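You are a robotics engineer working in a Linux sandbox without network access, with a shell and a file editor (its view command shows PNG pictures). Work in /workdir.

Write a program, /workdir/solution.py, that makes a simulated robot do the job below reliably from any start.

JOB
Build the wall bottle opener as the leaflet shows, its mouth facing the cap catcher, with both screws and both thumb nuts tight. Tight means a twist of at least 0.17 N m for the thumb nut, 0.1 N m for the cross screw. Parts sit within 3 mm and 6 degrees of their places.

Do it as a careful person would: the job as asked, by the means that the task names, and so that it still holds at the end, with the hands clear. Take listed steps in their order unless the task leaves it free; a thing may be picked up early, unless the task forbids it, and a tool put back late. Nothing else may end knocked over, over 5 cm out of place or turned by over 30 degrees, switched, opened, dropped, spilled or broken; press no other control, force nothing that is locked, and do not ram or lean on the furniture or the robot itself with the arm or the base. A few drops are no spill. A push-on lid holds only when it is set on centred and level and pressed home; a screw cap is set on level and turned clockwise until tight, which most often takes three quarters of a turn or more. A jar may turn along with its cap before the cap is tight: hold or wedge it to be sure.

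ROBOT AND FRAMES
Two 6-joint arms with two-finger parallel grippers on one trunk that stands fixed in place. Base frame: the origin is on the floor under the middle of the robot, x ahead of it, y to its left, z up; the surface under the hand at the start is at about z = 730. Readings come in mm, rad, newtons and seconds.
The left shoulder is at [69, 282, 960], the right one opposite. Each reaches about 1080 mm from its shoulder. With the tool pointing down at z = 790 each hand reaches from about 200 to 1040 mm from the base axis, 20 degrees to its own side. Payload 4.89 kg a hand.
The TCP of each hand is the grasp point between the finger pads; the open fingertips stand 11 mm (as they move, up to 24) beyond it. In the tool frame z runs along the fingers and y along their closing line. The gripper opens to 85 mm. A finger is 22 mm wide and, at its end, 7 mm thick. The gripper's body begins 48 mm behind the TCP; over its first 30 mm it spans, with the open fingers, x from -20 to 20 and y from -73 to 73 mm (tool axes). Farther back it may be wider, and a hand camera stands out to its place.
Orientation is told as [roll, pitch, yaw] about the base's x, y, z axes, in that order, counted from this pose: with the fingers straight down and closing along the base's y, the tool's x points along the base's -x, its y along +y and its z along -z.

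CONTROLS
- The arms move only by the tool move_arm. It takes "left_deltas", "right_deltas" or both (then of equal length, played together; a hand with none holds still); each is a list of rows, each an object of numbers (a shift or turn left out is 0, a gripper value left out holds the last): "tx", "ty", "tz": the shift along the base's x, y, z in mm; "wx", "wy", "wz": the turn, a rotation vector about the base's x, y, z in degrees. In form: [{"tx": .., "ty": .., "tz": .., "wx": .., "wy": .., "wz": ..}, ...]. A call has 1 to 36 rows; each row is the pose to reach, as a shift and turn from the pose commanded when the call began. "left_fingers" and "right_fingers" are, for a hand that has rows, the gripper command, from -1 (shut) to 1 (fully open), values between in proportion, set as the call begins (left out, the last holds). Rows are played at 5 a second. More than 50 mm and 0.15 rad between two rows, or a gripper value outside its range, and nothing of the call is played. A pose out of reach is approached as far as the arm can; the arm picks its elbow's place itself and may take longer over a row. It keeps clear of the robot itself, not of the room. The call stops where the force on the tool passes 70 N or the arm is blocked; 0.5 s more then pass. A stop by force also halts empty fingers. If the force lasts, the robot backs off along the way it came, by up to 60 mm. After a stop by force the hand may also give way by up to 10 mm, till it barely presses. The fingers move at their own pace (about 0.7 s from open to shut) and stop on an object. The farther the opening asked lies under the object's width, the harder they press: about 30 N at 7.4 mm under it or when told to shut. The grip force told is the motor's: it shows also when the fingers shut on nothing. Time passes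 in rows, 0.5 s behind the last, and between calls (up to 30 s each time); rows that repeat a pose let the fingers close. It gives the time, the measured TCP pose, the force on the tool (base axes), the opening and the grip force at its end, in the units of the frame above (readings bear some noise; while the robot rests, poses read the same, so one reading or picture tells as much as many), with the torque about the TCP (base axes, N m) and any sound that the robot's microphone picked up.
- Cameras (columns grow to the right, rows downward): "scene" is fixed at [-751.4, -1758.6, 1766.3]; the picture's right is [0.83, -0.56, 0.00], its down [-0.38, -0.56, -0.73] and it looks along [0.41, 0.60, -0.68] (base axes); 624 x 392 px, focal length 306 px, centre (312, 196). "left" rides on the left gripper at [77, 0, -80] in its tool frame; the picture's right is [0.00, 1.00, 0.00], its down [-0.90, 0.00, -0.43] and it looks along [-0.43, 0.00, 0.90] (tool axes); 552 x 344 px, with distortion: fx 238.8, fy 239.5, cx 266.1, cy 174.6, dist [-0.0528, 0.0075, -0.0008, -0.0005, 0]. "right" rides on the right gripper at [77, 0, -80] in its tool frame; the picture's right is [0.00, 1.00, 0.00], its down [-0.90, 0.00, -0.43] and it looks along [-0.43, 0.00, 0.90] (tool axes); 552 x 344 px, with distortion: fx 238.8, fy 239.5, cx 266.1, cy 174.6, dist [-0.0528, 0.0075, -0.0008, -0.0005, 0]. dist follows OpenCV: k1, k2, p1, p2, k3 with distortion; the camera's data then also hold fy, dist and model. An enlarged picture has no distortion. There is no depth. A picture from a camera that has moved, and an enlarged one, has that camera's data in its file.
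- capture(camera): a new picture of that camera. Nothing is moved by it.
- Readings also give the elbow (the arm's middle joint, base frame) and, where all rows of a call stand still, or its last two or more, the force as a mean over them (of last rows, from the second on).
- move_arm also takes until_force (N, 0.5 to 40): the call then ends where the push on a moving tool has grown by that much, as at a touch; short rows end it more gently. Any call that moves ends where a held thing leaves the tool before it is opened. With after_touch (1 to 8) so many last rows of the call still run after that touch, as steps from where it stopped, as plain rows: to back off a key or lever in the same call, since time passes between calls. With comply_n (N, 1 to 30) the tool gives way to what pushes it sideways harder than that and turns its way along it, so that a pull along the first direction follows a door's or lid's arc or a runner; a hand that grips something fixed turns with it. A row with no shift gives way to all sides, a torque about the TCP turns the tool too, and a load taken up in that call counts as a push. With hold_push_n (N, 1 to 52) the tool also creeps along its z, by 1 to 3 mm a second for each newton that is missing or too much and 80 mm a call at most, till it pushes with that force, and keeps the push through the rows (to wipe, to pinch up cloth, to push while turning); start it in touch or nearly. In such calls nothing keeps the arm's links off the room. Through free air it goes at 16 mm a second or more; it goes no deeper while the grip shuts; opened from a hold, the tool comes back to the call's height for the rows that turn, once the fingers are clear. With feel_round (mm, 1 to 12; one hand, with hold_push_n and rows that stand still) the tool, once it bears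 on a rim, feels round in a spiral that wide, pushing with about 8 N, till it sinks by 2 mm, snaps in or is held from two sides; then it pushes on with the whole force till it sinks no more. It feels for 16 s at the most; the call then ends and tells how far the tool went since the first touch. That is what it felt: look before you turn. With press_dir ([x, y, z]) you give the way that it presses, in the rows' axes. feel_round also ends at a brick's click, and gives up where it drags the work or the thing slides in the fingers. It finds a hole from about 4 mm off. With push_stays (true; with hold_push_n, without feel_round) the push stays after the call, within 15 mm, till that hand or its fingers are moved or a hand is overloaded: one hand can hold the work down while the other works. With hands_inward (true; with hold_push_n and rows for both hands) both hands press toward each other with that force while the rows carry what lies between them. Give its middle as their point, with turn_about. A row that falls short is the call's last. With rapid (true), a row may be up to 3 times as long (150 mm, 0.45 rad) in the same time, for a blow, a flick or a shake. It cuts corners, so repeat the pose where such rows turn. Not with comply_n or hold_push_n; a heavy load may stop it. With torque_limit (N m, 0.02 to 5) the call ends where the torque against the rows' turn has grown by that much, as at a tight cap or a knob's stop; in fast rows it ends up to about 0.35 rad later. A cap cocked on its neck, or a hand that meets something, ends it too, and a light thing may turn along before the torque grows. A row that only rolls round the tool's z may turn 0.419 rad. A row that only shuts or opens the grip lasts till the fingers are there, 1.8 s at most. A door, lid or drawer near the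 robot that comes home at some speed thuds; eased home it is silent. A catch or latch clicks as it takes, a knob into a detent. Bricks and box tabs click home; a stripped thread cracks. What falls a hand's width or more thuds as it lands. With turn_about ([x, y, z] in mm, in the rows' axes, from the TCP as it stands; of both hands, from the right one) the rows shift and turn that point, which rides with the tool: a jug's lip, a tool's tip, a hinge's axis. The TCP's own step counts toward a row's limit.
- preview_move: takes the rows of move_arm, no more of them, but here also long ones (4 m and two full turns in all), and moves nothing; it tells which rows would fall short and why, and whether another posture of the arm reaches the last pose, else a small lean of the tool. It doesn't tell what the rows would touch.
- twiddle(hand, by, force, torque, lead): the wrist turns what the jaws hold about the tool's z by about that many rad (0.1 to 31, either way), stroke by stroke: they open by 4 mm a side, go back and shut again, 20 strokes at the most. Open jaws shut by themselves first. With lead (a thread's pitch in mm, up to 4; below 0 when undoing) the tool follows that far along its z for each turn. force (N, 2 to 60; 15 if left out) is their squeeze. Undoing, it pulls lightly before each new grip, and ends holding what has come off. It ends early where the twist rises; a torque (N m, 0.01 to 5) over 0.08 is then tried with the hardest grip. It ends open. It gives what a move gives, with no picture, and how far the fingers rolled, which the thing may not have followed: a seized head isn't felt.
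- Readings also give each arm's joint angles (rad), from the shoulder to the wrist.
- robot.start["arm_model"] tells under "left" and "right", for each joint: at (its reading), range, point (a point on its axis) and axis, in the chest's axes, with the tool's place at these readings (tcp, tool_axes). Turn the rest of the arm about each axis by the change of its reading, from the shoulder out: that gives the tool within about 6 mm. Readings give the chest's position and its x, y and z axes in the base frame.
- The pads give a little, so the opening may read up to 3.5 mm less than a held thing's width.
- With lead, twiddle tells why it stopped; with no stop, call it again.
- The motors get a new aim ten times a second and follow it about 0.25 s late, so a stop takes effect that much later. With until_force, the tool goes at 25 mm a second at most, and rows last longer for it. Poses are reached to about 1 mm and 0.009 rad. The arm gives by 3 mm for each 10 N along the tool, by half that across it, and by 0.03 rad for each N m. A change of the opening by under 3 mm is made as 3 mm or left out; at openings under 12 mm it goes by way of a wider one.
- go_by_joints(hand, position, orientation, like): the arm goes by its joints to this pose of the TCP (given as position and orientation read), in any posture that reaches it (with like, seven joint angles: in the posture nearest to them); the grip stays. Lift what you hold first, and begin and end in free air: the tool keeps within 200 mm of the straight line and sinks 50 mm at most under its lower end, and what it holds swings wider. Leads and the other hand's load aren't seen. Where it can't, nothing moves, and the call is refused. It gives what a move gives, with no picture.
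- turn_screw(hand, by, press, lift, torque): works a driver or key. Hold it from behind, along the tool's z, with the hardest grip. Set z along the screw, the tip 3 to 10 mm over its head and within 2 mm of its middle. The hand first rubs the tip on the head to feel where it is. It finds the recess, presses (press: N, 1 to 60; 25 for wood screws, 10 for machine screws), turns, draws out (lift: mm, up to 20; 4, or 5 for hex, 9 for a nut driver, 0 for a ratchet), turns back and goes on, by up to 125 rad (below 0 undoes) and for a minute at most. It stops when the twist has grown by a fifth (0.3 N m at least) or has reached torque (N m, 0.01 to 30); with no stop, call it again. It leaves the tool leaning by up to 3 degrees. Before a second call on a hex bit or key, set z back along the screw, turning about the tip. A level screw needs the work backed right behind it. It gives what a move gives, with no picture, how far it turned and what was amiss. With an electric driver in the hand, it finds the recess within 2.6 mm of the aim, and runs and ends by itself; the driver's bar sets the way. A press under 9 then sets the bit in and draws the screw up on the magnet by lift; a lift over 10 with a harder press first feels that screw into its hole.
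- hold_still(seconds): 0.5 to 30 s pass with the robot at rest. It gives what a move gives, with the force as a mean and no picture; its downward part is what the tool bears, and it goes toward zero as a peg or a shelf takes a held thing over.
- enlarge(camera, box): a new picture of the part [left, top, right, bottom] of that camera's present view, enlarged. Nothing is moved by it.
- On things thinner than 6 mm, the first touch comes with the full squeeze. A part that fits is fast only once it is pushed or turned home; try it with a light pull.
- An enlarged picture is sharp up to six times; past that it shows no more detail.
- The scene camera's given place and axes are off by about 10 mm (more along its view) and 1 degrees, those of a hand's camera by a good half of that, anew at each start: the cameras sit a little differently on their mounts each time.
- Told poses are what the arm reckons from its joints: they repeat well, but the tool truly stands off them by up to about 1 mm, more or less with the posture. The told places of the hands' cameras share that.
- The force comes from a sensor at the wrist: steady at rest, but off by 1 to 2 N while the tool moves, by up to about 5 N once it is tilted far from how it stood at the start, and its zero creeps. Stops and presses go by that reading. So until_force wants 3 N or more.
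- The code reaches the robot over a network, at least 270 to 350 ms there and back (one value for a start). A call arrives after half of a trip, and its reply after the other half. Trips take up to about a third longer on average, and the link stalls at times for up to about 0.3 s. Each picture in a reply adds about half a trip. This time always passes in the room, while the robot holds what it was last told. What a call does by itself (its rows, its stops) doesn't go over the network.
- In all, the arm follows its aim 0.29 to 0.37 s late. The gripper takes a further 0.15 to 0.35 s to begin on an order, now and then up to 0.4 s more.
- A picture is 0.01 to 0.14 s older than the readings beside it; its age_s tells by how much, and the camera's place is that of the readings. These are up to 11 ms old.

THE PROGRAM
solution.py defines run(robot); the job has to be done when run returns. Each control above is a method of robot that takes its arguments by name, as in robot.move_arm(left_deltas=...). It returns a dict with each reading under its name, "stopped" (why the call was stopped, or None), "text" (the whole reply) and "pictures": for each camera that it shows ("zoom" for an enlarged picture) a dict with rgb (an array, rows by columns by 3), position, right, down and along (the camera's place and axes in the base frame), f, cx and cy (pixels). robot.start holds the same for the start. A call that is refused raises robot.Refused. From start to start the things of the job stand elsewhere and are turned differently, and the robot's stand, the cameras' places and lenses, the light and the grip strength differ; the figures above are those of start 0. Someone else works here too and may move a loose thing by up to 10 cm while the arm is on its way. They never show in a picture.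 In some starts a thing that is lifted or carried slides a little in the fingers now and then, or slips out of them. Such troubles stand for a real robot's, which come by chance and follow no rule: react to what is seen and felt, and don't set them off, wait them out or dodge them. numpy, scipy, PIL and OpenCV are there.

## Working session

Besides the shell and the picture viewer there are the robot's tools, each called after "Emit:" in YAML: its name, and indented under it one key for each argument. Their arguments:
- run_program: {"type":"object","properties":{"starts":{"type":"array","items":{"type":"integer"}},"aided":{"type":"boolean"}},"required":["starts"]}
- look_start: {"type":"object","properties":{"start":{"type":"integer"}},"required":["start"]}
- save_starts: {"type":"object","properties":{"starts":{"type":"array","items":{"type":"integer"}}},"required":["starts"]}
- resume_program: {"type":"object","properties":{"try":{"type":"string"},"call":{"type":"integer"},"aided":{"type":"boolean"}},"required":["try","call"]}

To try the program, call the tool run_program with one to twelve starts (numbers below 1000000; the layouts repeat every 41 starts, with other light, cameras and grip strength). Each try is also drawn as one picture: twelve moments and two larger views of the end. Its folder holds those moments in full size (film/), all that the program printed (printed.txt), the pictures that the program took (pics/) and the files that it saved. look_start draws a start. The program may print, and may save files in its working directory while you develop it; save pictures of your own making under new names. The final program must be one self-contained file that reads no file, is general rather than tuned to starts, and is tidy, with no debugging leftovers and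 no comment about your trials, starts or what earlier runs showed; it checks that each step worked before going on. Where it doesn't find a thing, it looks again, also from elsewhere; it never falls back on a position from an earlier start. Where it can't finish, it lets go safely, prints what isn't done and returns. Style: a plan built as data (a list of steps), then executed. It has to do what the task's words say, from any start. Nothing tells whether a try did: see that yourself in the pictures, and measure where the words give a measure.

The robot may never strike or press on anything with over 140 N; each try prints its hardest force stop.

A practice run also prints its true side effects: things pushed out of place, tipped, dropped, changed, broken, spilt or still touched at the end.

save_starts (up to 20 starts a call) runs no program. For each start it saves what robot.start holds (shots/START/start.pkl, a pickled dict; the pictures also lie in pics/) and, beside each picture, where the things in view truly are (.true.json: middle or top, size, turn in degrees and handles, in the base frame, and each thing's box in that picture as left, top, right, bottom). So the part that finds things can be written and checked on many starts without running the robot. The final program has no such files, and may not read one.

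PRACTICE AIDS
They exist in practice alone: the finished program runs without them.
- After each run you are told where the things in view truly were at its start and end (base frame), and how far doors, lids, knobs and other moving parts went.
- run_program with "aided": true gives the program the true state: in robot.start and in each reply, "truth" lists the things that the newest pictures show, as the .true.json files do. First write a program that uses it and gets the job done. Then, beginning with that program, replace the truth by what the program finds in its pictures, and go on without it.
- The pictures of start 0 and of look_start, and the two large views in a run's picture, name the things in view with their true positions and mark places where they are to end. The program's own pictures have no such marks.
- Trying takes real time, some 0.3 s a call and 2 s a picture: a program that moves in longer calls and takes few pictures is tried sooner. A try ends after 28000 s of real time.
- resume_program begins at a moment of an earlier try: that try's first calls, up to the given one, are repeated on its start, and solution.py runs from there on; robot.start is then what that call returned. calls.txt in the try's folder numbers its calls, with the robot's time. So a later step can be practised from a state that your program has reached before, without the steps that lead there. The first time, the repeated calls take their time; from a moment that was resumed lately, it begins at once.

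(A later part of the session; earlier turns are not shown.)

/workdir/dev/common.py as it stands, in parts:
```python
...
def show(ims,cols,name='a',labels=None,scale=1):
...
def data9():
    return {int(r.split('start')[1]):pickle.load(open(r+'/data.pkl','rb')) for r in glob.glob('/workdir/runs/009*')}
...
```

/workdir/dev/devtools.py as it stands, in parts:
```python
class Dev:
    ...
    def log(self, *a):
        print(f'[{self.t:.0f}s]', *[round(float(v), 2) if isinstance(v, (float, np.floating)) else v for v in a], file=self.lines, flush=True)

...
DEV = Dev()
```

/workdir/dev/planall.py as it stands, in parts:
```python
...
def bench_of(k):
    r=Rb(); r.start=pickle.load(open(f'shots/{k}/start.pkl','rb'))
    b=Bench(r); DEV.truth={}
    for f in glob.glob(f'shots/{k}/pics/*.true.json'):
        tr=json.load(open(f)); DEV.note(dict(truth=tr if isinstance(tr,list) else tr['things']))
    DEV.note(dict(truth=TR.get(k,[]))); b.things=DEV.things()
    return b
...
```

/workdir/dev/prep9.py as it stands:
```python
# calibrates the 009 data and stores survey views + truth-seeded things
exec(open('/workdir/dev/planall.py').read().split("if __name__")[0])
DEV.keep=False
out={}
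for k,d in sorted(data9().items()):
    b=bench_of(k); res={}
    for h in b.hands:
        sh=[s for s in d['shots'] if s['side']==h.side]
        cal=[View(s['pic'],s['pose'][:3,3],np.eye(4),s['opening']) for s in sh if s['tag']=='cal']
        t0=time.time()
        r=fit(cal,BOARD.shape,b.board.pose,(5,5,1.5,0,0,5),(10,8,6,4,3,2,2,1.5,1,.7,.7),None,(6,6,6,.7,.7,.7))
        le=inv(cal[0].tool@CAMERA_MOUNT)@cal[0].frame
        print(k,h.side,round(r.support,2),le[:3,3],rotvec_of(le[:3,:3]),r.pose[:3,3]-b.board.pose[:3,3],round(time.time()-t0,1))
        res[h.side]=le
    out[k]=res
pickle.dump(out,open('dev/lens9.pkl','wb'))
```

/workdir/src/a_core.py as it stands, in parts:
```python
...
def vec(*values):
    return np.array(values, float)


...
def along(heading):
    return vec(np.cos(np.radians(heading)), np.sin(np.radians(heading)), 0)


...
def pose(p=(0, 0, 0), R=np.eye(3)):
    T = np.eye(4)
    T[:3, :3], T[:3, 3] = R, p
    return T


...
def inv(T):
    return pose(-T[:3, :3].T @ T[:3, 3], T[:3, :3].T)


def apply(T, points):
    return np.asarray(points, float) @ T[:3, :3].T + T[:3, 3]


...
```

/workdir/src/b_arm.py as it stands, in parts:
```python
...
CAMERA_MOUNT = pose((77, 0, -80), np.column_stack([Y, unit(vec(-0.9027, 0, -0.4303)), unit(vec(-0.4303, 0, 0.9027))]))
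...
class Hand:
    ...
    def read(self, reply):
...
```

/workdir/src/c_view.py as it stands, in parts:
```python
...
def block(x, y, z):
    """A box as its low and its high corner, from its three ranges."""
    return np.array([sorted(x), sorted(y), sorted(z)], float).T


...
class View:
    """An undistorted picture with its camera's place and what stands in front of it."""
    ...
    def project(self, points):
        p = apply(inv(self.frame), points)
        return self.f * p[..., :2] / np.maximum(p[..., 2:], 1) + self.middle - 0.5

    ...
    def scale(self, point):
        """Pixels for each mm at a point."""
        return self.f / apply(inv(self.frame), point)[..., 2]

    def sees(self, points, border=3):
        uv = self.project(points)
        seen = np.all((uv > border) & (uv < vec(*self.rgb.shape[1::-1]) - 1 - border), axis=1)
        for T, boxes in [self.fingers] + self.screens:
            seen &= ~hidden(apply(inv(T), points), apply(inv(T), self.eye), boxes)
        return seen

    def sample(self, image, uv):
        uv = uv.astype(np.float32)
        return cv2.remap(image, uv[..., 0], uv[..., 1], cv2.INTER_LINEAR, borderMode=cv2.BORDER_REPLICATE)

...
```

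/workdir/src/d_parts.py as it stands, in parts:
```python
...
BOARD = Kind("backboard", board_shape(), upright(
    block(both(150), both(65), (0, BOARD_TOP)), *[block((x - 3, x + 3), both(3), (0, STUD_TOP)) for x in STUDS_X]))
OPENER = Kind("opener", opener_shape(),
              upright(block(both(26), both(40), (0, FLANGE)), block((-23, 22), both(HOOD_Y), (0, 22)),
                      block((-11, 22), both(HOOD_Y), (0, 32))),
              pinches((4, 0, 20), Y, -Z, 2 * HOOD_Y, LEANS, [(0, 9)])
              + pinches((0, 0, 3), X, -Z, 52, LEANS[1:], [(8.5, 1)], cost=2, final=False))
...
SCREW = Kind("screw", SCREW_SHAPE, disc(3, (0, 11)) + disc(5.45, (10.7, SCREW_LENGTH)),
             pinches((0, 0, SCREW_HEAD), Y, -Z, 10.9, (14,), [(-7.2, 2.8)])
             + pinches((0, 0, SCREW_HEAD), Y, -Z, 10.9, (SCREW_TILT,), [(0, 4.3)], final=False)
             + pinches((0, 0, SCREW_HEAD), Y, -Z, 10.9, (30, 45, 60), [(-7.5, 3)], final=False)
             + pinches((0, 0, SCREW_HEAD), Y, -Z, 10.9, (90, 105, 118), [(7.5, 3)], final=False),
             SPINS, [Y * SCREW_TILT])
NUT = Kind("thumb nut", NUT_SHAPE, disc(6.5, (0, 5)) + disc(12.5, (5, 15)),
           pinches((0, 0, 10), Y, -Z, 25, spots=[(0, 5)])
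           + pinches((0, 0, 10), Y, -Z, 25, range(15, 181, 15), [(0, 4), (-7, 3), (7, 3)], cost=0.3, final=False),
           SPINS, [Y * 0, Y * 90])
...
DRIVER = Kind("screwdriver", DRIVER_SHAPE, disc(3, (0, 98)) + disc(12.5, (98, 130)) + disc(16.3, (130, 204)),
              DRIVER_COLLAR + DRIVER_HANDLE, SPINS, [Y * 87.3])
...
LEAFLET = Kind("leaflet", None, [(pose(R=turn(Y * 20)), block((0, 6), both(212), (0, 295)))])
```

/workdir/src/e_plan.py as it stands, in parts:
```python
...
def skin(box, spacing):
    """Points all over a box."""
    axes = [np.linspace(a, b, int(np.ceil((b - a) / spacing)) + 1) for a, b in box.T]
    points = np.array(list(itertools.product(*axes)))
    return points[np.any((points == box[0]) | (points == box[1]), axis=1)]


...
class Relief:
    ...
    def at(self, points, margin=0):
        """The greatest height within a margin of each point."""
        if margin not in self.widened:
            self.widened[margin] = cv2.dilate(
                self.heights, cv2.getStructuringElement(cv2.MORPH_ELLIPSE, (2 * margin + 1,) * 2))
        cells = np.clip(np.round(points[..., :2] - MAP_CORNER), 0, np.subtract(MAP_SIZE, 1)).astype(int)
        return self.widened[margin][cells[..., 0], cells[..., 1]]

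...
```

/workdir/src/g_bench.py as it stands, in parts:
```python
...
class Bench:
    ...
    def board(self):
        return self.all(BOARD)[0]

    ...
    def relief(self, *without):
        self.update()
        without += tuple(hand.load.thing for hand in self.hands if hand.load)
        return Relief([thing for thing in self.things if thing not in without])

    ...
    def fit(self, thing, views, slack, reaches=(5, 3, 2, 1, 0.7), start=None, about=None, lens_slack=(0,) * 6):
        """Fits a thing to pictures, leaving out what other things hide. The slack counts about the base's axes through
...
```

```bash
cd /workdir && python3 - <<'EOF'
s=open('dev/prep9.py').read()
s=s.replace('''        r=fit(cal,BOARD.shape,b.board.pose,(5,5,1.5,0,0,5),(10,8,6,4,3,2,2,1.5,1,.7,.7),None,(6,6,6,.7,.7,.7))
''','''        for off in [(0,0,0),(0,0,10),(0,0,-10),(-6,0,0),(6,0,0),(0,6,0),(0,-6,0)]:
            for v in cal: v.frame=v.tool@CAMERA_MOUNT@pose(off)
            r=fit(cal,BOARD.shape,b.board.pose,(5,5,1.5,0,0,5),(10,8,6,4,3,2,2,1.5,1,.7,.7),None,(6,6,9,.7,.7,.7))
            if r.support>.9: break
            print('retry',k,r.support)
''').replace("        print(k,h.side","        0 and print(k,h.side")
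open('dev/prep9.py','w').write(s)
EOF
python3 dev/prep9.py
cat > dev/col1.py <<'EOF'
exec(open('/workdir/dev/planall.py').read().split("if __name__")[0])
LENS=pickle.load(open('dev/lens9.pkl','rb'))
rows=[]
def feat(rgb):
    l=np.log(cv2.GaussianBlur(rgb,(0,0),0.7)+8); return np.stack([l[...,0]-l[...,1],l[...,1]-l[...,2],l.mean(-1)],-1)
for k,d in sorted(data9().items()):
    b=bench_of(k); rel=b.relief()
    for side in ('left','right'):
        views=[(s['tag'],View(s['pic'],s['pose'][:3,3],LENS[k][side],s['opening'])) for s in d['shots'] if s['side']==side and s['tag']!='fing']
        tabs=[]
        for tag,v in views:
            F=feat(v.rgb)
            g=np.array([(x,y,730.) for x in range(460,900,6) for y in range(-500,380,6)]); g=g[rel.at(g,40)<731]; g=g[v.sees(g)]
            if len(g)>50:
                tabs.append(np.median(v.sample(F,v.project(g)[None])[0],0))
        ref=np.median(tabs[:4],0); print(k,side,ref,np.std(tabs,0))
        for tag,v in views:
            F=feat(v.rgb)-ref
            def add(name,pts,th=None):
                v.screens=[(o.pose@T,[box]) for o in b.things if o is not th for T,box in o.kind.bulk]
                pts=pts[v.sees(pts)]
                if len(pts): rows.extend((name,k,side,*f) for f in v.sample(F,v.project(pts)[None])[0])
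            g=np.array([(x,y,730.) for x in range(460,900,15) for y in range(-500,380,15)]); add('table',g[rel.at(g,8)<731])
            for th in b.things:
                K=th.kind
                if K is DRIVER:
                    add('green',apply(th.pose,[(0,0,z) for z in (108,111,114,196)]),th); add('black',apply(th.pose,[(0,0,z) for z in range(140,176,4)]),th)
                elif K is LEAFLET: add('paper',apply(th.pose@K.bulk[0][0],[(0,y,z) for y in range(-190,190,15) for z in (3,12)]),th)
                elif K is SCREW: pass
                elif K is NUT: add(K.name,apply(th.pose,[7.5*along(a)+Z*z for a in range(0,360,45) for z in (9,13)]),th)
                else:
                    box=K.bulk[0][1] if K is not OPENER else block((-12,20),(-20,20),(0,24))
                    add(K.name,apply(th.pose,skin(box+[[3.5],[-3.5]],8 if K is not BOARD else 20)),th)
pickle.dump(rows,open('dev/col.pkl','wb'))
EOF
python3 dev/col1.py | head -30; python3 - <<'EOF'
import pickle,numpy as np,cv2
rows=pickle.load(open('/workdir/dev/col.pkl','rb'))
names=sorted({r[0] for r in rows}); cols=[(255,0,0),(0,200,0),(0,0,255),(255,160,0),(0,200,200),(200,0,200),(120,60,0),(0,0,0),(120,120,120),(255,120,160),(140,140,255),(100,160,0),(200,200,0)]
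im=np.full((800,1500,3),255,np.uint8); rng=np.random.default_rng(0)
np.set_printoptions(precision=2,suppress=True)
for i,n in enumerate(names):
    F=np.array([r[3:] for r in rows if r[0]==n]); print(n,len(F),np.percentile(F,[2,50,98],axis=0).T.ravel())
    for f in F[rng.permutation(len(F))[:900]]:
        cv2.circle(im,(int(250+f[0]*330),int(620-f[1]*400)),1,cols[i],-1); cv2.circle(im,(int(1000+f[0]*330),int(250-f[2]*260)),1,cols[i],-1)
    cv2.putText(im,n,(5,20+18*i),0,.55,cols[i],2)
cv2.imwrite('/workdir/pics/a.png',im[...,::-1])
EOF
```

```text
retry 17 0.749526858329773
2 left [0.08 0.13 5.01] [0.   0.01 0.07]
2 right [0.16 0.17 5.04] [0.01 0.01 0.05]
9 left [0.02 0.08 4.99] [0.   0.01 0.1 ]
9 right [-0.02  0.04  5.05] [0.   0.01 0.07]
14 left [0.06 0.09 4.91] [0.   0.   0.09]
14 right [0.08 0.12 4.98] [0.01 0.01 0.05]
17 left [0.07 0.05 4.99] [0.   0.   0.04]
17 right [0.16 0.12 5.04] [0.   0.   0.04]
18 left [0.08 0.1  5.01] [0.   0.01 0.03]
18 right [0.1  0.12 5.  ] [0.   0.01 0.06]
20 left [0.06 0.13 4.76] [0.01 0.   0.06]
20 right [0.09 0.16 4.95] [0.01 0.   0.05]
26 left [0.04 0.12 5.02] [0.01 0.01 0.04]
26 right [0.04 0.09 5.06] [0.01 0.01 0.04]
28 left [0.08 0.11 4.93] [0.01 0.01 0.05]
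28 right [0.1  0.12 5.  ] [0.01 0.01 0.08]
33 left [0.14 0.17 4.94] [0.   0.01 0.06]
33 right [0.11 0.14 4.98] [0.01 0.   0.07]
34 left [0.1  0.12 5.1 ] [0.01 0.02 0.06]
34 right [0.03 0.06 5.15] [0.01 0.02 0.12]
37 left [0.03 0.06 5.06] [0.01 0.01 0.06]
37 right [0.09 0.11 5.19] [0.01 0.01 0.04]
38 left [0.06 0.1  4.93] [0.01 0.01 0.06]
38 right [0.06 0.1  5.08] [0.01 0.01 0.09]
backboard 33972 [ 0.17  0.23  0.3   0.15  0.28  0.44 -0.89 -0.25 -0.03]
black 419 [-0.02  0.01  0.04 -0.06 -0.03  0.01 -1.09 -0.83 -0.56]
bottom panel 4986 [ 0.01  0.09  0.19  0.1   0.16  0.29 -0.67  0.05  0.3 ]
green 175 [-0.5  -0.37 -0.26  0.18  0.3   0.4  -1.13 -0.44 -0.18]
nut board 18654 [ 0.02  0.12  0.18  0.01  0.11  0.19 -1.18 -0.47 -0.23]
opener 7392 [ 0.64  0.91  1.21 -0.06  0.02  0.13 -1.94 -0.64 -0.25]
panel rack 12321 [ 0.06  0.11  0.18  0.01  0.08  0.2  -1.19 -0.77 -0.4 ]
paper 2318 [-0.03  0.    0.11 -0.06 -0.02  0.06 -0.71  0.02  0.32]
screw block 11508 [ 0.1   0.13  0.17  0.07  0.11  0.17 -1.27 -0.57 -0.36]
side panel 15635 [ 0.04  0.11  0.2   0.12  0.19  0.3  -0.8  -0.14  0.26]
slat 16619 [ 0.31  0.47  0.56 -0.03  0.04  0.11 -1.32 -0.73 -0.49]
table 72711 [-0.02  0.    0.04 -0.03  0.    0.05 -0.35 -0.04  0.16]
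thumb nut 2444 [ 0.05  0.21  0.36  0.55  0.89  1.21 -1.48 -0.56  0.13]
```

View /workdir/pics/a.png

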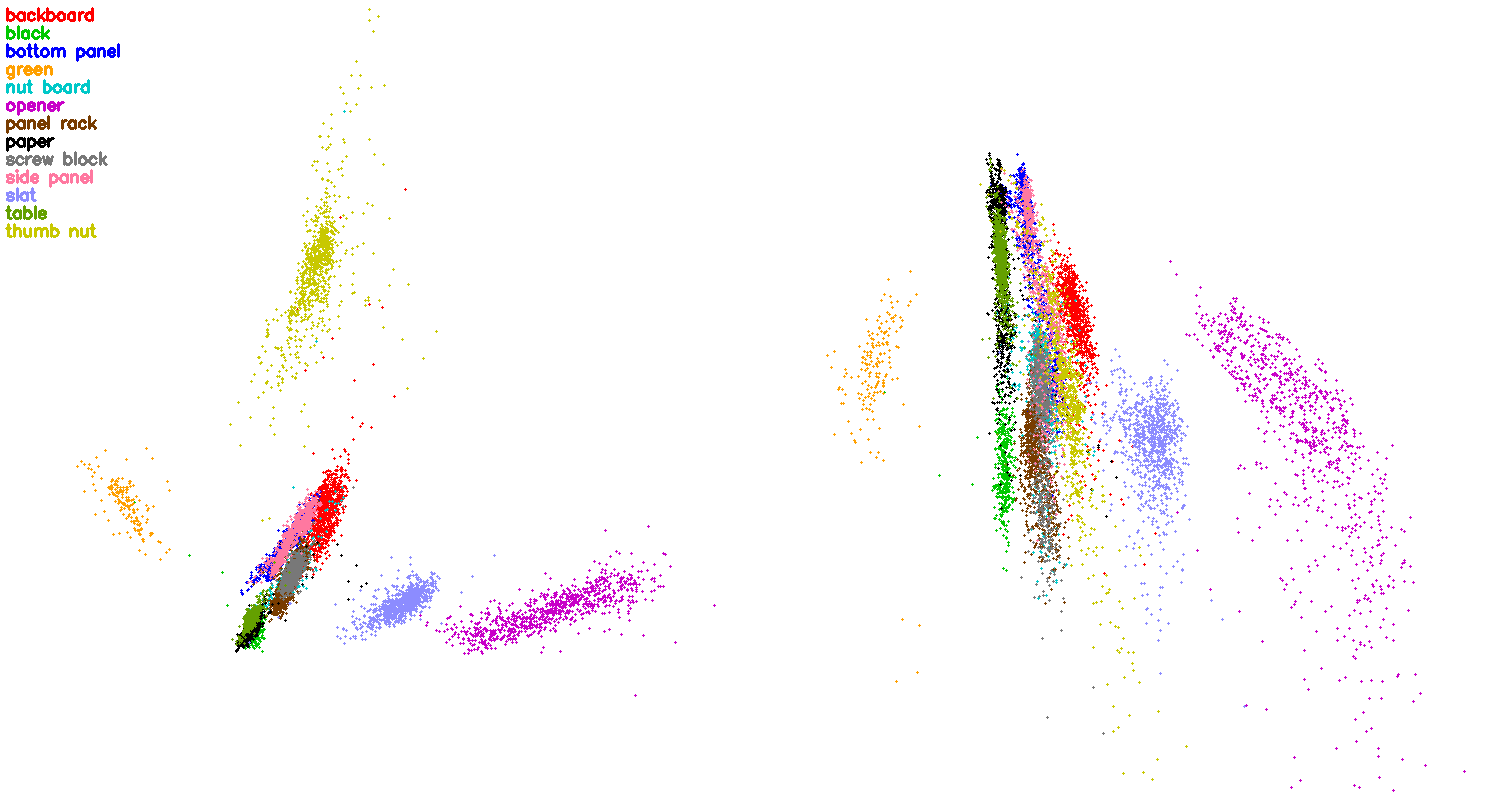

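```bash
cd /workdir && cat > dev/col2.py <<'EOF'
exec(open('/workdir/dev/planall.py').read().split("if __name__")[0])
LENS=pickle.load(open('dev/lens9.pkl','rb'))
def feat(rgb):
    l=np.log(cv2.GaussianBlur(rgb,(0,0),0.7)+8); return np.stack([l[...,0]-l[...,1],l[...,1]-l[...,2],l.mean(-1)],-1)
ims=[];labs=[];fs=[]
for k,d in sorted(data9().items()):
    b=bench_of(k)
    for t in DEV.truth.values():
        if t['name']!='cross screw': continue
        c=vec(*t['centre'])
        vs=[(s['tag'],View(s['pic'],s['pose'][:3,3],LENS[k][s['side']],s['opening'])) for s in d['shots'] if s['tag'] not in('fing','cal')]
        vs=[(g,v) for g,v in vs if v.sees(c[None],12)[0]]
        sv=sorted([v for g,v in vs if g=='survey'],key=lambda v:-v.scale(c))[:1]; cl=sorted([v for g,v in vs if g!='survey'],key=lambda v:-v.scale(c))[:1]
        for v in (sv+cl+cl+sv)[:2]:
            u=v.project(c); s=v.scale(c); M=np.array([[s*44/120,0,u[0]-22*s],[0,s*44/120,u[1]-22*s]])
            im=cv2.warpAffine(v.rgb,M,(120,120),flags=cv2.WARP_INVERSE_MAP|cv2.INTER_CUBIC)
            F=feat(np.clip(im,0,255)); f=F[50:70,50:70].mean((0,1))-np.median(F,(0,1))
            ims.append(im); labs.append(f'{k} {s:.1f}\n{f[0]:.2f} {f[1]:.2f} {f[2]:.2f}')
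show(ims,12,'a',labs)
EOF
python3 dev/col2.py
```

```text
(no output)
```

View /workdir/pics/a.png

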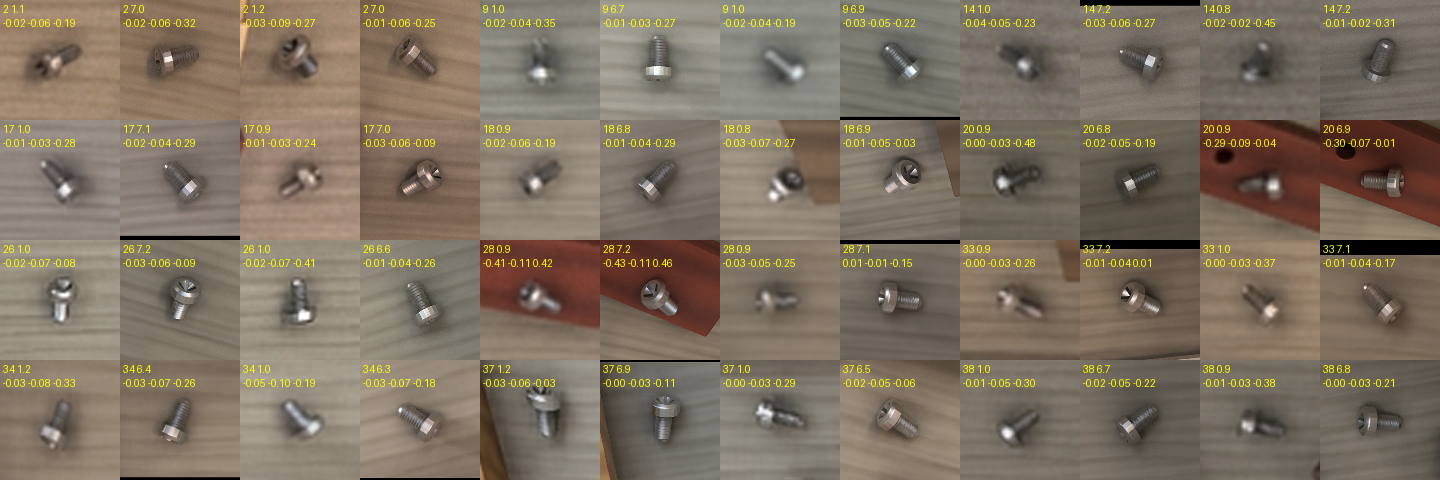

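```bash
cd /workdir && python3 - <<'EOF'
import pickle,numpy as np
rows=pickle.load(open('/workdir/dev/col.pkl','rb'))
G={'table':['table'],'paper':['paper'],'black':['black'],'green':['green'],'oak':['backboard'],'maple':['side panel','bottom panel'],'walnut':['nut board','screw block','panel rack'],'redwood':['slat'],'red':['opener'],'brass':['thumb nut']}
for g,ns in G.items():
    F=np.array([r[3:] for r in rows if r[0] in ns],float)
    if g=='paper': F=F[(F[:,2]>0.1)]
    m=np.median(F,0); C=np.cov(F.T)
    for _ in range(4):
        d=np.einsum('ni,ij,nj->n',F-m,np.linalg.inv(C),F-m); k=d<12; m=F[k].mean(0); C=np.cov(F[k].T)
    C=C+np.diag([.009,.009,.06])**2
    s=np.sqrt(np.diag(C)); R=C/np.outer(s,s)
    print(f'    "{g}": (({m[0]:.2f}, {m[1]:.2f}, {m[2]:.2f}), ({s[0]:.3f}, {s[1]:.3f}, {s[2]:.2f}), ({R[0,1]:.1f}, {R[0,2]:.1f}, {R[1,2]:.1f})),')
EOF
```

```text
    "table": ((0.00, 0.00, -0.04), (0.014, 0.017, 0.12), (0.5, -0.3, -0.3)),
    "paper": ((-0.01, -0.03, 0.20), (0.017, 0.018, 0.08), (0.5, -0.1, -0.1)),
    "black": ((0.01, -0.03, -0.83), (0.016, 0.018, 0.14), (0.3, -0.0, -0.0)),
    "green": ((-0.38, 0.29, -0.43), (0.045, 0.052, 0.15), (-0.8, 0.5, -0.5)),
    "oak": ((0.23, 0.27, -0.24), (0.030, 0.051, 0.13), (0.5, -0.6, -0.2)),
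    "maple": ((0.12, 0.19, -0.11), (0.044, 0.056, 0.29), (0.9, -0.8, -0.8)),
    "walnut": ((0.12, 0.11, -0.63), (0.024, 0.033, 0.23), (0.7, -0.2, -0.1)),
    "redwood": ((0.46, 0.04, -0.73), (0.054, 0.031, 0.14), (0.7, -0.3, -0.3)),
    "red": ((0.90, 0.02, -0.67), (0.144, 0.050, 0.29), (0.8, -0.8, -0.8)),
    "brass": ((0.20, 0.88, -0.52), (0.042, 0.097, 0.27), (0.7, -0.8, -0.6)),
```

```bash
cd /workdir; ls -la src dev; wc -l src/*.py; cat dev/build.sh
```

```text
dev:
total 11388
drwxr-xr-x 2 agent agent     4096 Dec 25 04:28 .
drwxr-xr-x 9 agent agent     4096 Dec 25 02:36 ..
-rw-r--r-- 1 agent agent     2068 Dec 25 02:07 base.py
-rwxr-xr-x 1 agent agent      108 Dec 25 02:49 build.sh
-rw-r--r-- 1 agent agent     2418 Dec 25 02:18 cal1.py
-rw-r--r-- 1 agent agent     2083 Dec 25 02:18 cal2.py
-rw-r--r-- 1 agent agent     2763 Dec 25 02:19 cal3.py
-rw-r--r-- 1 agent agent     2859 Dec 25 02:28 cal8.pkl
-rw-r--r-- 1 agent agent      324 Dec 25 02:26 cl.py
-rw-r--r-- 1 agent agent 11481429 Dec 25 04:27 col.pkl
-rw-r--r-- 1 agent agent     2138 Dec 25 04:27 col1.py
-rw-r--r-- 1 agent agent     1211 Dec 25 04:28 col2.py
-rw-r--r-- 1 agent agent     1684 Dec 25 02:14 collect1.py
-rw-r--r-- 1 agent agent     2861 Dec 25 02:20 collect2.py
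-rw-r--r-- 1 agent agent     1529 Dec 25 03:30 common.py
-rw-r--r-- 1 agent agent     4760 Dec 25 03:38 devtools.py
-rw-r--r-- 1 agent agent     1932 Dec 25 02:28 dims.py
-rw-r--r-- 1 agent agent     1094 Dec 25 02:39 exp1.py
-rw-r--r-- 1 agent agent      756 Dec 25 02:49 exp2.py
-rw-r--r-- 1 agent agent     1049 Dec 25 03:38 exp3.py
-rw-r--r-- 1 agent agent     1341 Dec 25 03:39 exp4.py
-rw-r--r-- 1 agent agent     3169 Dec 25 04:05 exp5.py
-rw-r--r-- 1 agent agent      670 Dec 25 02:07 kin.py
-rw-r--r-- 1 agent agent     4093 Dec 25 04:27 lens9.pkl
-rw-r--r-- 1 agent agent     7515 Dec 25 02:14 lib0.py
-rw-r--r-- 1 agent agent      472 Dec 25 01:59 mont.py
-rw-r--r-- 1 agent agent      582 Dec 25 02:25 mos.py
-rw-r--r-- 1 agent agent      968 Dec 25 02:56 ov.py
-rw-r--r-- 1 agent agent     1657 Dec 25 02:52 planall.py
-rw-r--r-- 1 agent agent     1032 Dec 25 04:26 prep9.py
-rw-r--r-- 1 agent agent      962 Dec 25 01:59 stats.py
-rw-r--r-- 1 agent agent      576 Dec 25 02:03 tile.py
-rw-r--r-- 1 agent agent    37677 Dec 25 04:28 truth9.pkl

src:
total 84
drwxr-xr-x 2 agent agent  4096 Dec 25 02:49 .
drwxr-xr-x 9 agent agent  4096 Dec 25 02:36 ..
-rw-r--r-- 1 agent agent  2445 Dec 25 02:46 a_core.py
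-rw-r--r-- 1 agent agent  7706 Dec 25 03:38 b_arm.py
-rw-r--r-- 1 agent agent 12198 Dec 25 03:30 c_view.py
-rw-r--r-- 1 agent agent  9344 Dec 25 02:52 d_parts.py
-rw-r--r-- 1 agent agent  6947 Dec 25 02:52 e_plan.py
-rw-r--r-- 1 agent agent 16711 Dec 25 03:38 g_bench.py
-rw-r--r-- 1 agent agent  8881 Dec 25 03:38 h_jobs.py
   98 src/a_core.py
  145 src/b_arm.py
  247 src/c_view.py
  181 src/d_parts.py
  139 src/e_plan.py
  315 src/g_bench.py
  190 src/h_jobs.py
 1315 total
#!/bin/bash
cd /workdir; cat src/*.py dev/devtools.py "$@" > solution.py; python3 -m py_compile solution.py
```

```bash
cd /workdir; cat src/a_core.py src/b_arm.py
```

```text
"""Builds the wall bottle opener: opener, screws, catcher panels, slats and thumb nuts, in the leaflet's order."""
import itertools
from dataclasses import dataclass, field

import cv2
import numpy as np
from scipy import ndimage
from scipy.optimize import least_squares
from scipy.spatial.transform import Rotation

# ---------------------------------------------------------------------------------------------------------------------
# Poses (4 x 4 matrices, mm and degrees)
# ---------------------------------------------------------------------------------------------------------------------

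TABLE = 730.0
X, Y, Z = np.eye(3)
TOOL_DOWN = np.diag([-1.0, 1.0, -1.0])


class Setback(Exception):
    """An attempt did not work out; the step may be tried again."""


def vec(*values):
    return np.array(values, float)


def unit(v):
    return v / np.maximum(np.linalg.norm(v, axis=-1, keepdims=True), 1e-12)


def dot(a, b):
    return (a * b).sum(-1)


def wrap(angle, period=360.0):
    return (angle + period / 2) % period - period / 2


def along(heading):
    return vec(np.cos(np.radians(heading)), np.sin(np.radians(heading)), 0)


def heading_of(v):
    return np.degrees(np.arctan2(v[1], v[0]))


def angle_between(a, b):
    return np.degrees(np.arccos(np.clip(unit(a) @ unit(b), -1, 1)))


def turn(rotvec):
    return Rotation.from_rotvec(rotvec, degrees=True).as_matrix()


def rotvec_of(R):
    return Rotation.from_matrix(R).as_rotvec(degrees=True)


def swing(a, b):
    """The least rotation that takes direction a to direction b."""
    return turn(unit(np.cross(a, b)) * angle_between(a, b))


def pose(p=(0, 0, 0), R=np.eye(3)):
    T = np.eye(4)
    T[:3, :3], T[:3, 3] = R, p
    return T


def flat(x, y, z, yaw=0.0):
    return pose((x, y, z), turn(Z * yaw))


def inv(T):
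    return pose(-T[:3, :3].T @ T[:3, 3], T[:3, :3].T)


def apply(T, points):
    return np.asarray(points, float) @ T[:3, :3].T + T[:3, 3]


def shifted(T, shift):
    return pose(T[:3, 3] + shift, T[:3, :3])


def yaw_of(T):
    return heading_of(T[:3, 0])


def tool_axes(yaw=0.0, lean=0.0, toward=0.0):
    """Fingers down and turned by yaw, then leaned so that they point toward a heading."""
    return turn(-lean * along(toward + 90)) @ turn(Z * yaw) @ TOOL_DOWN


def gap(A, B):
    """The distance and the angle between two poses."""
    return np.linalg.norm(A[:3, 3] - B[:3, 3]), np.linalg.norm(rotvec_of(A[:3, :3] @ B[:3, :3].T))


# ---------------------------------------------------------------------------------------------------------------------
# Arms
# ---------------------------------------------------------------------------------------------------------------------

UPPER_ARM, FOREARM, WRIST_SIDE, WRIST_LINK, WRIST_TO_TCP = 425.0, 392.0, 134.0, 100.0, 242.0
MAX_OPENING = 85.0
CAMERA_MOUNT = pose((77, 0, -80), np.column_stack([Y, unit(vec(-0.9027, 0, -0.4303)), unit(vec(-0.4303, 0, 0.9027))]))


def fingertip(opening):
    """How far the fingertips stand beyond the TCP."""
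    return np.interp(opening, [0, 12, 25, 42, 64, 85], [24.3, 24.2, 23.5, 21.6, 17.4, 11.0])


class Hand:
    """One arm with its gripper and camera."""

    def __init__(self, robot, side):
        self.robot, self.side = robot, side
        self.sign = 1 if side == "left" else -1
        self.base = np.array(robot.start["chest position"]) + robot.start["arm_model"][side]["point"][0]
        self.lens_error, self.offset = np.eye(4), np.zeros(3)
        self.load = None
        self.read(robot.start)
        self.aim = self.pose

    def read(self, reply):
        self.reply = reply
        R = Rotation.from_euler("xyz", reply[self.side + "_orientation"]).as_matrix() @ TOOL_DOWN
        self.pose = pose(reply[self.side + "_position"] - self.offset, R)
        self.force = np.array(reply.get(self.side + "_mean force", reply[self.side + "_wrist_force"]))
        self.opening = reply[self.side + "_opening"]
        self.squeeze = reply[self.side + "_gripper_force"]
        return reply

    def wrist(self, T):
        """For tool poses: the wrist's middle, the way that the arm heads, and the link that leads to the wrist."""
        middle = T[..., :3, 3] - WRIST_TO_TCP * T[..., :3, 2]
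        x, y, _ = np.moveaxis(middle - self.base, -1, 0)
        heading = np.arctan2(y, x) + self.sign * np.arcsin(WRIST_SIDE / np.maximum(np.hypot(x, y), WRIST_SIDE))
        ahead = np.stack([np.cos(heading), np.sin(heading), 0 * heading], -1)
        return middle, ahead, unit(np.cross(T[..., :3, 2], np.cross(Z, ahead)))

    def roll(self, T):
        link = self.wrist(T)[2]
        return np.degrees(np.arctan2(-dot(T[..., :3, 1], link), -dot(T[..., :3, 0], link)))

    def heading(self, point):
        """The yaw at which the wrist is not rolled, with the fingers down at a point."""
        return heading_of(self.wrist(pose(point, TOOL_DOWN))[1])

    def reaches(self, T, spare=0.0):
        middle, ahead, link = self.wrist(T)
        forearm_end = middle - WRIST_LINK * link - self.base
        stretch = np.hypot(dot(forearm_end, ahead), forearm_end[..., 2])
        bend = np.degrees(np.arctan2(link[..., 2], dot(link, ahead)))
        return ((270 + spare < stretch) & (stretch < UPPER_ARM + FOREARM - 6 - spare) & (-60 < bend) & (bend < 100)
                & (np.abs(dot(T[..., :3, 2], np.cross(Z, ahead))) < 0.95) & (np.abs(self.roll(T)) < 170 - spare / 2))

    def between(self, A, B, step=45.0, angle_step=8.0):
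        """Poses from A to B on a straight line; the hand rolls the way that its wrist allows."""
        lean = rotvec_of(swing(A[:3, 2], B[:3, 2]))
        twist = rotvec_of((turn(lean) @ A[:3, :3]).T @ B[:3, :3])[2]
        shift = B[:3, 3] - A[:3, 3]
        untwisted = pose(B[:3, 3], turn(lean) @ A[:3, :3])
        roll = self.roll(A) + wrap(self.roll(untwisted) - self.roll(A))
        twist -= 360 * round((self.roll(B) - (roll - twist)) / 360)
        count = max(1, int(np.ceil(max(np.linalg.norm(shift) / step, np.hypot(np.linalg.norm(lean), twist) / angle_step))))
        return [pose(A[:3, 3] + s * shift, turn(s * lean) @ A[:3, :3] @ turn(Z * s * twist))
                for s in np.arange(1, count + 1) / count]

    def play(self, poses, opening=None, pressing=False, **options):
        """One call of move_arm through these poses. A hand that falls short of them aims from where it is, unless it is
        meant to be pressing on something."""
        rows = [dict(zip(("tx", "ty", "tz", "wx", "wy", "wz"),
                         map(float, np.r_[T[:3, 3] - self.aim[:3, 3], rotvec_of(T[:3, :3] @ self.aim[:3, :3].T)])))
                for T in poses]
        options[self.side + "_deltas"] = rows
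        if opening is not None:
            options[self.side + "_fingers"] = float(np.clip(2 * opening / MAX_OPENING - 1, -1, 1))
        reply = self.read(self.robot.move_arm(**options))
        DEV.call(self, options, reply)  # DEV
        distance, angle = gap(self.pose, poses[-1])
        self.aim = self.pose if reply["stopped"] or not pressing and (distance > 1.5 or angle > 1) else poses[-1]
        return reply

    def follow(self, path, opening=None):
        """Follows poses through free air, and checks that the hand got there."""
        while path:
            count = next((i for i, T in enumerate(path[:36]) if gap(T, self.aim)[1] > 160), 36)
            end = path[:count][-1]
            reply = self.play(path[:count], opening)
            if not reply["stopped"] and 1.5 < gap(self.pose, end)[0] < 15:
                reply = self.play(self.between(self.aim, end, 10))
            distance, angle = gap(self.pose, end)
            if reply["stopped"] or distance > 4 or angle > 3:
                raise Setback(f"the {self.side} hand fell short by {distance:.0f} mm ({reply['stopped']})")
            path, opening = path[count:], None

    def move(self, goal, opening=None, step=25.0):
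        self.follow(self.between(self.aim, goal, step), opening)

    def settle(self, goal):
        """Moves to a pose close by, and aims off once if the hand misses it sideways."""
        self.move(goal)
        miss = (goal[:3, 3] - self.pose[:3, 3]) * vec(1, 1, 0)
        if np.linalg.norm(miss) > 0.65:
            self.play([shifted(self.aim, 0.7 * miss)])

    def wiggle(self, width, twist):
        """Presses down lightly and circles outward, so that the load drops into a hole close by."""
        start, k = self.pose, np.arange(26)
        shifts = [width * min(0.3 + i / 25, 1) * along(55 * i) - Z * min(0.5 + i / 10, 1.4) for i in k]
        path = [pose(start[:3, 3] + shift, turn(Z * twist * np.sin(0.65 * i)) @ start[:3, :3]) for i, shift in zip(k, shifts)]
        self.play(path + [shifted(start, -Z * 1.4)], pressing=True)

    def feel(self, shift, force=4.0, step=4.0):
        """Moves by a shift or till it touches something, and tells whether it did."""
        return bool(self.play(self.between(self.aim, shifted(self.aim, shift), step), until_force=force)["stopped"])

    def fingers(self, opening):
        self.play([self.aim], opening, pressing=True)

    def use(self, skill, **arguments):
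        reply = self.read(getattr(self.robot, skill)(hand=self.side, **arguments))
        self.aim = self.pose
        return reply

    def look(self, point=None, span=None):
        """An enlarged picture that shows a span of mm round a point, or all that the fingers leave free."""
        box = vec(106, 4, 426, 204)
        if point is not None:
            lens = self.robot.start["pictures"][self.side]
            size = vec(*lens["rgb"].shape[1::-1])
            p = apply(inv(self.pose @ CAMERA_MOUNT @ self.lens_error), point)
            half = size * np.clip(span * lens["f"] / p[2] / size[1], 1 / 6, 1) / 2
            middle = np.clip(lens["f"] * p[:2] / p[2] + (lens["cx"], lens["cy"]), half, size - half)
            box = np.r_[middle - half, middle + half]
        reply = self.robot.enlarge(camera=self.side, box=[int(v) for v in box])
        view = View(reply["pictures"]["zoom"], self.pose[:3, 3], self.lens_error, self.opening)
        self.pose = view.tool
        DEV.picture(self, reply)  # DEV
        return view
```

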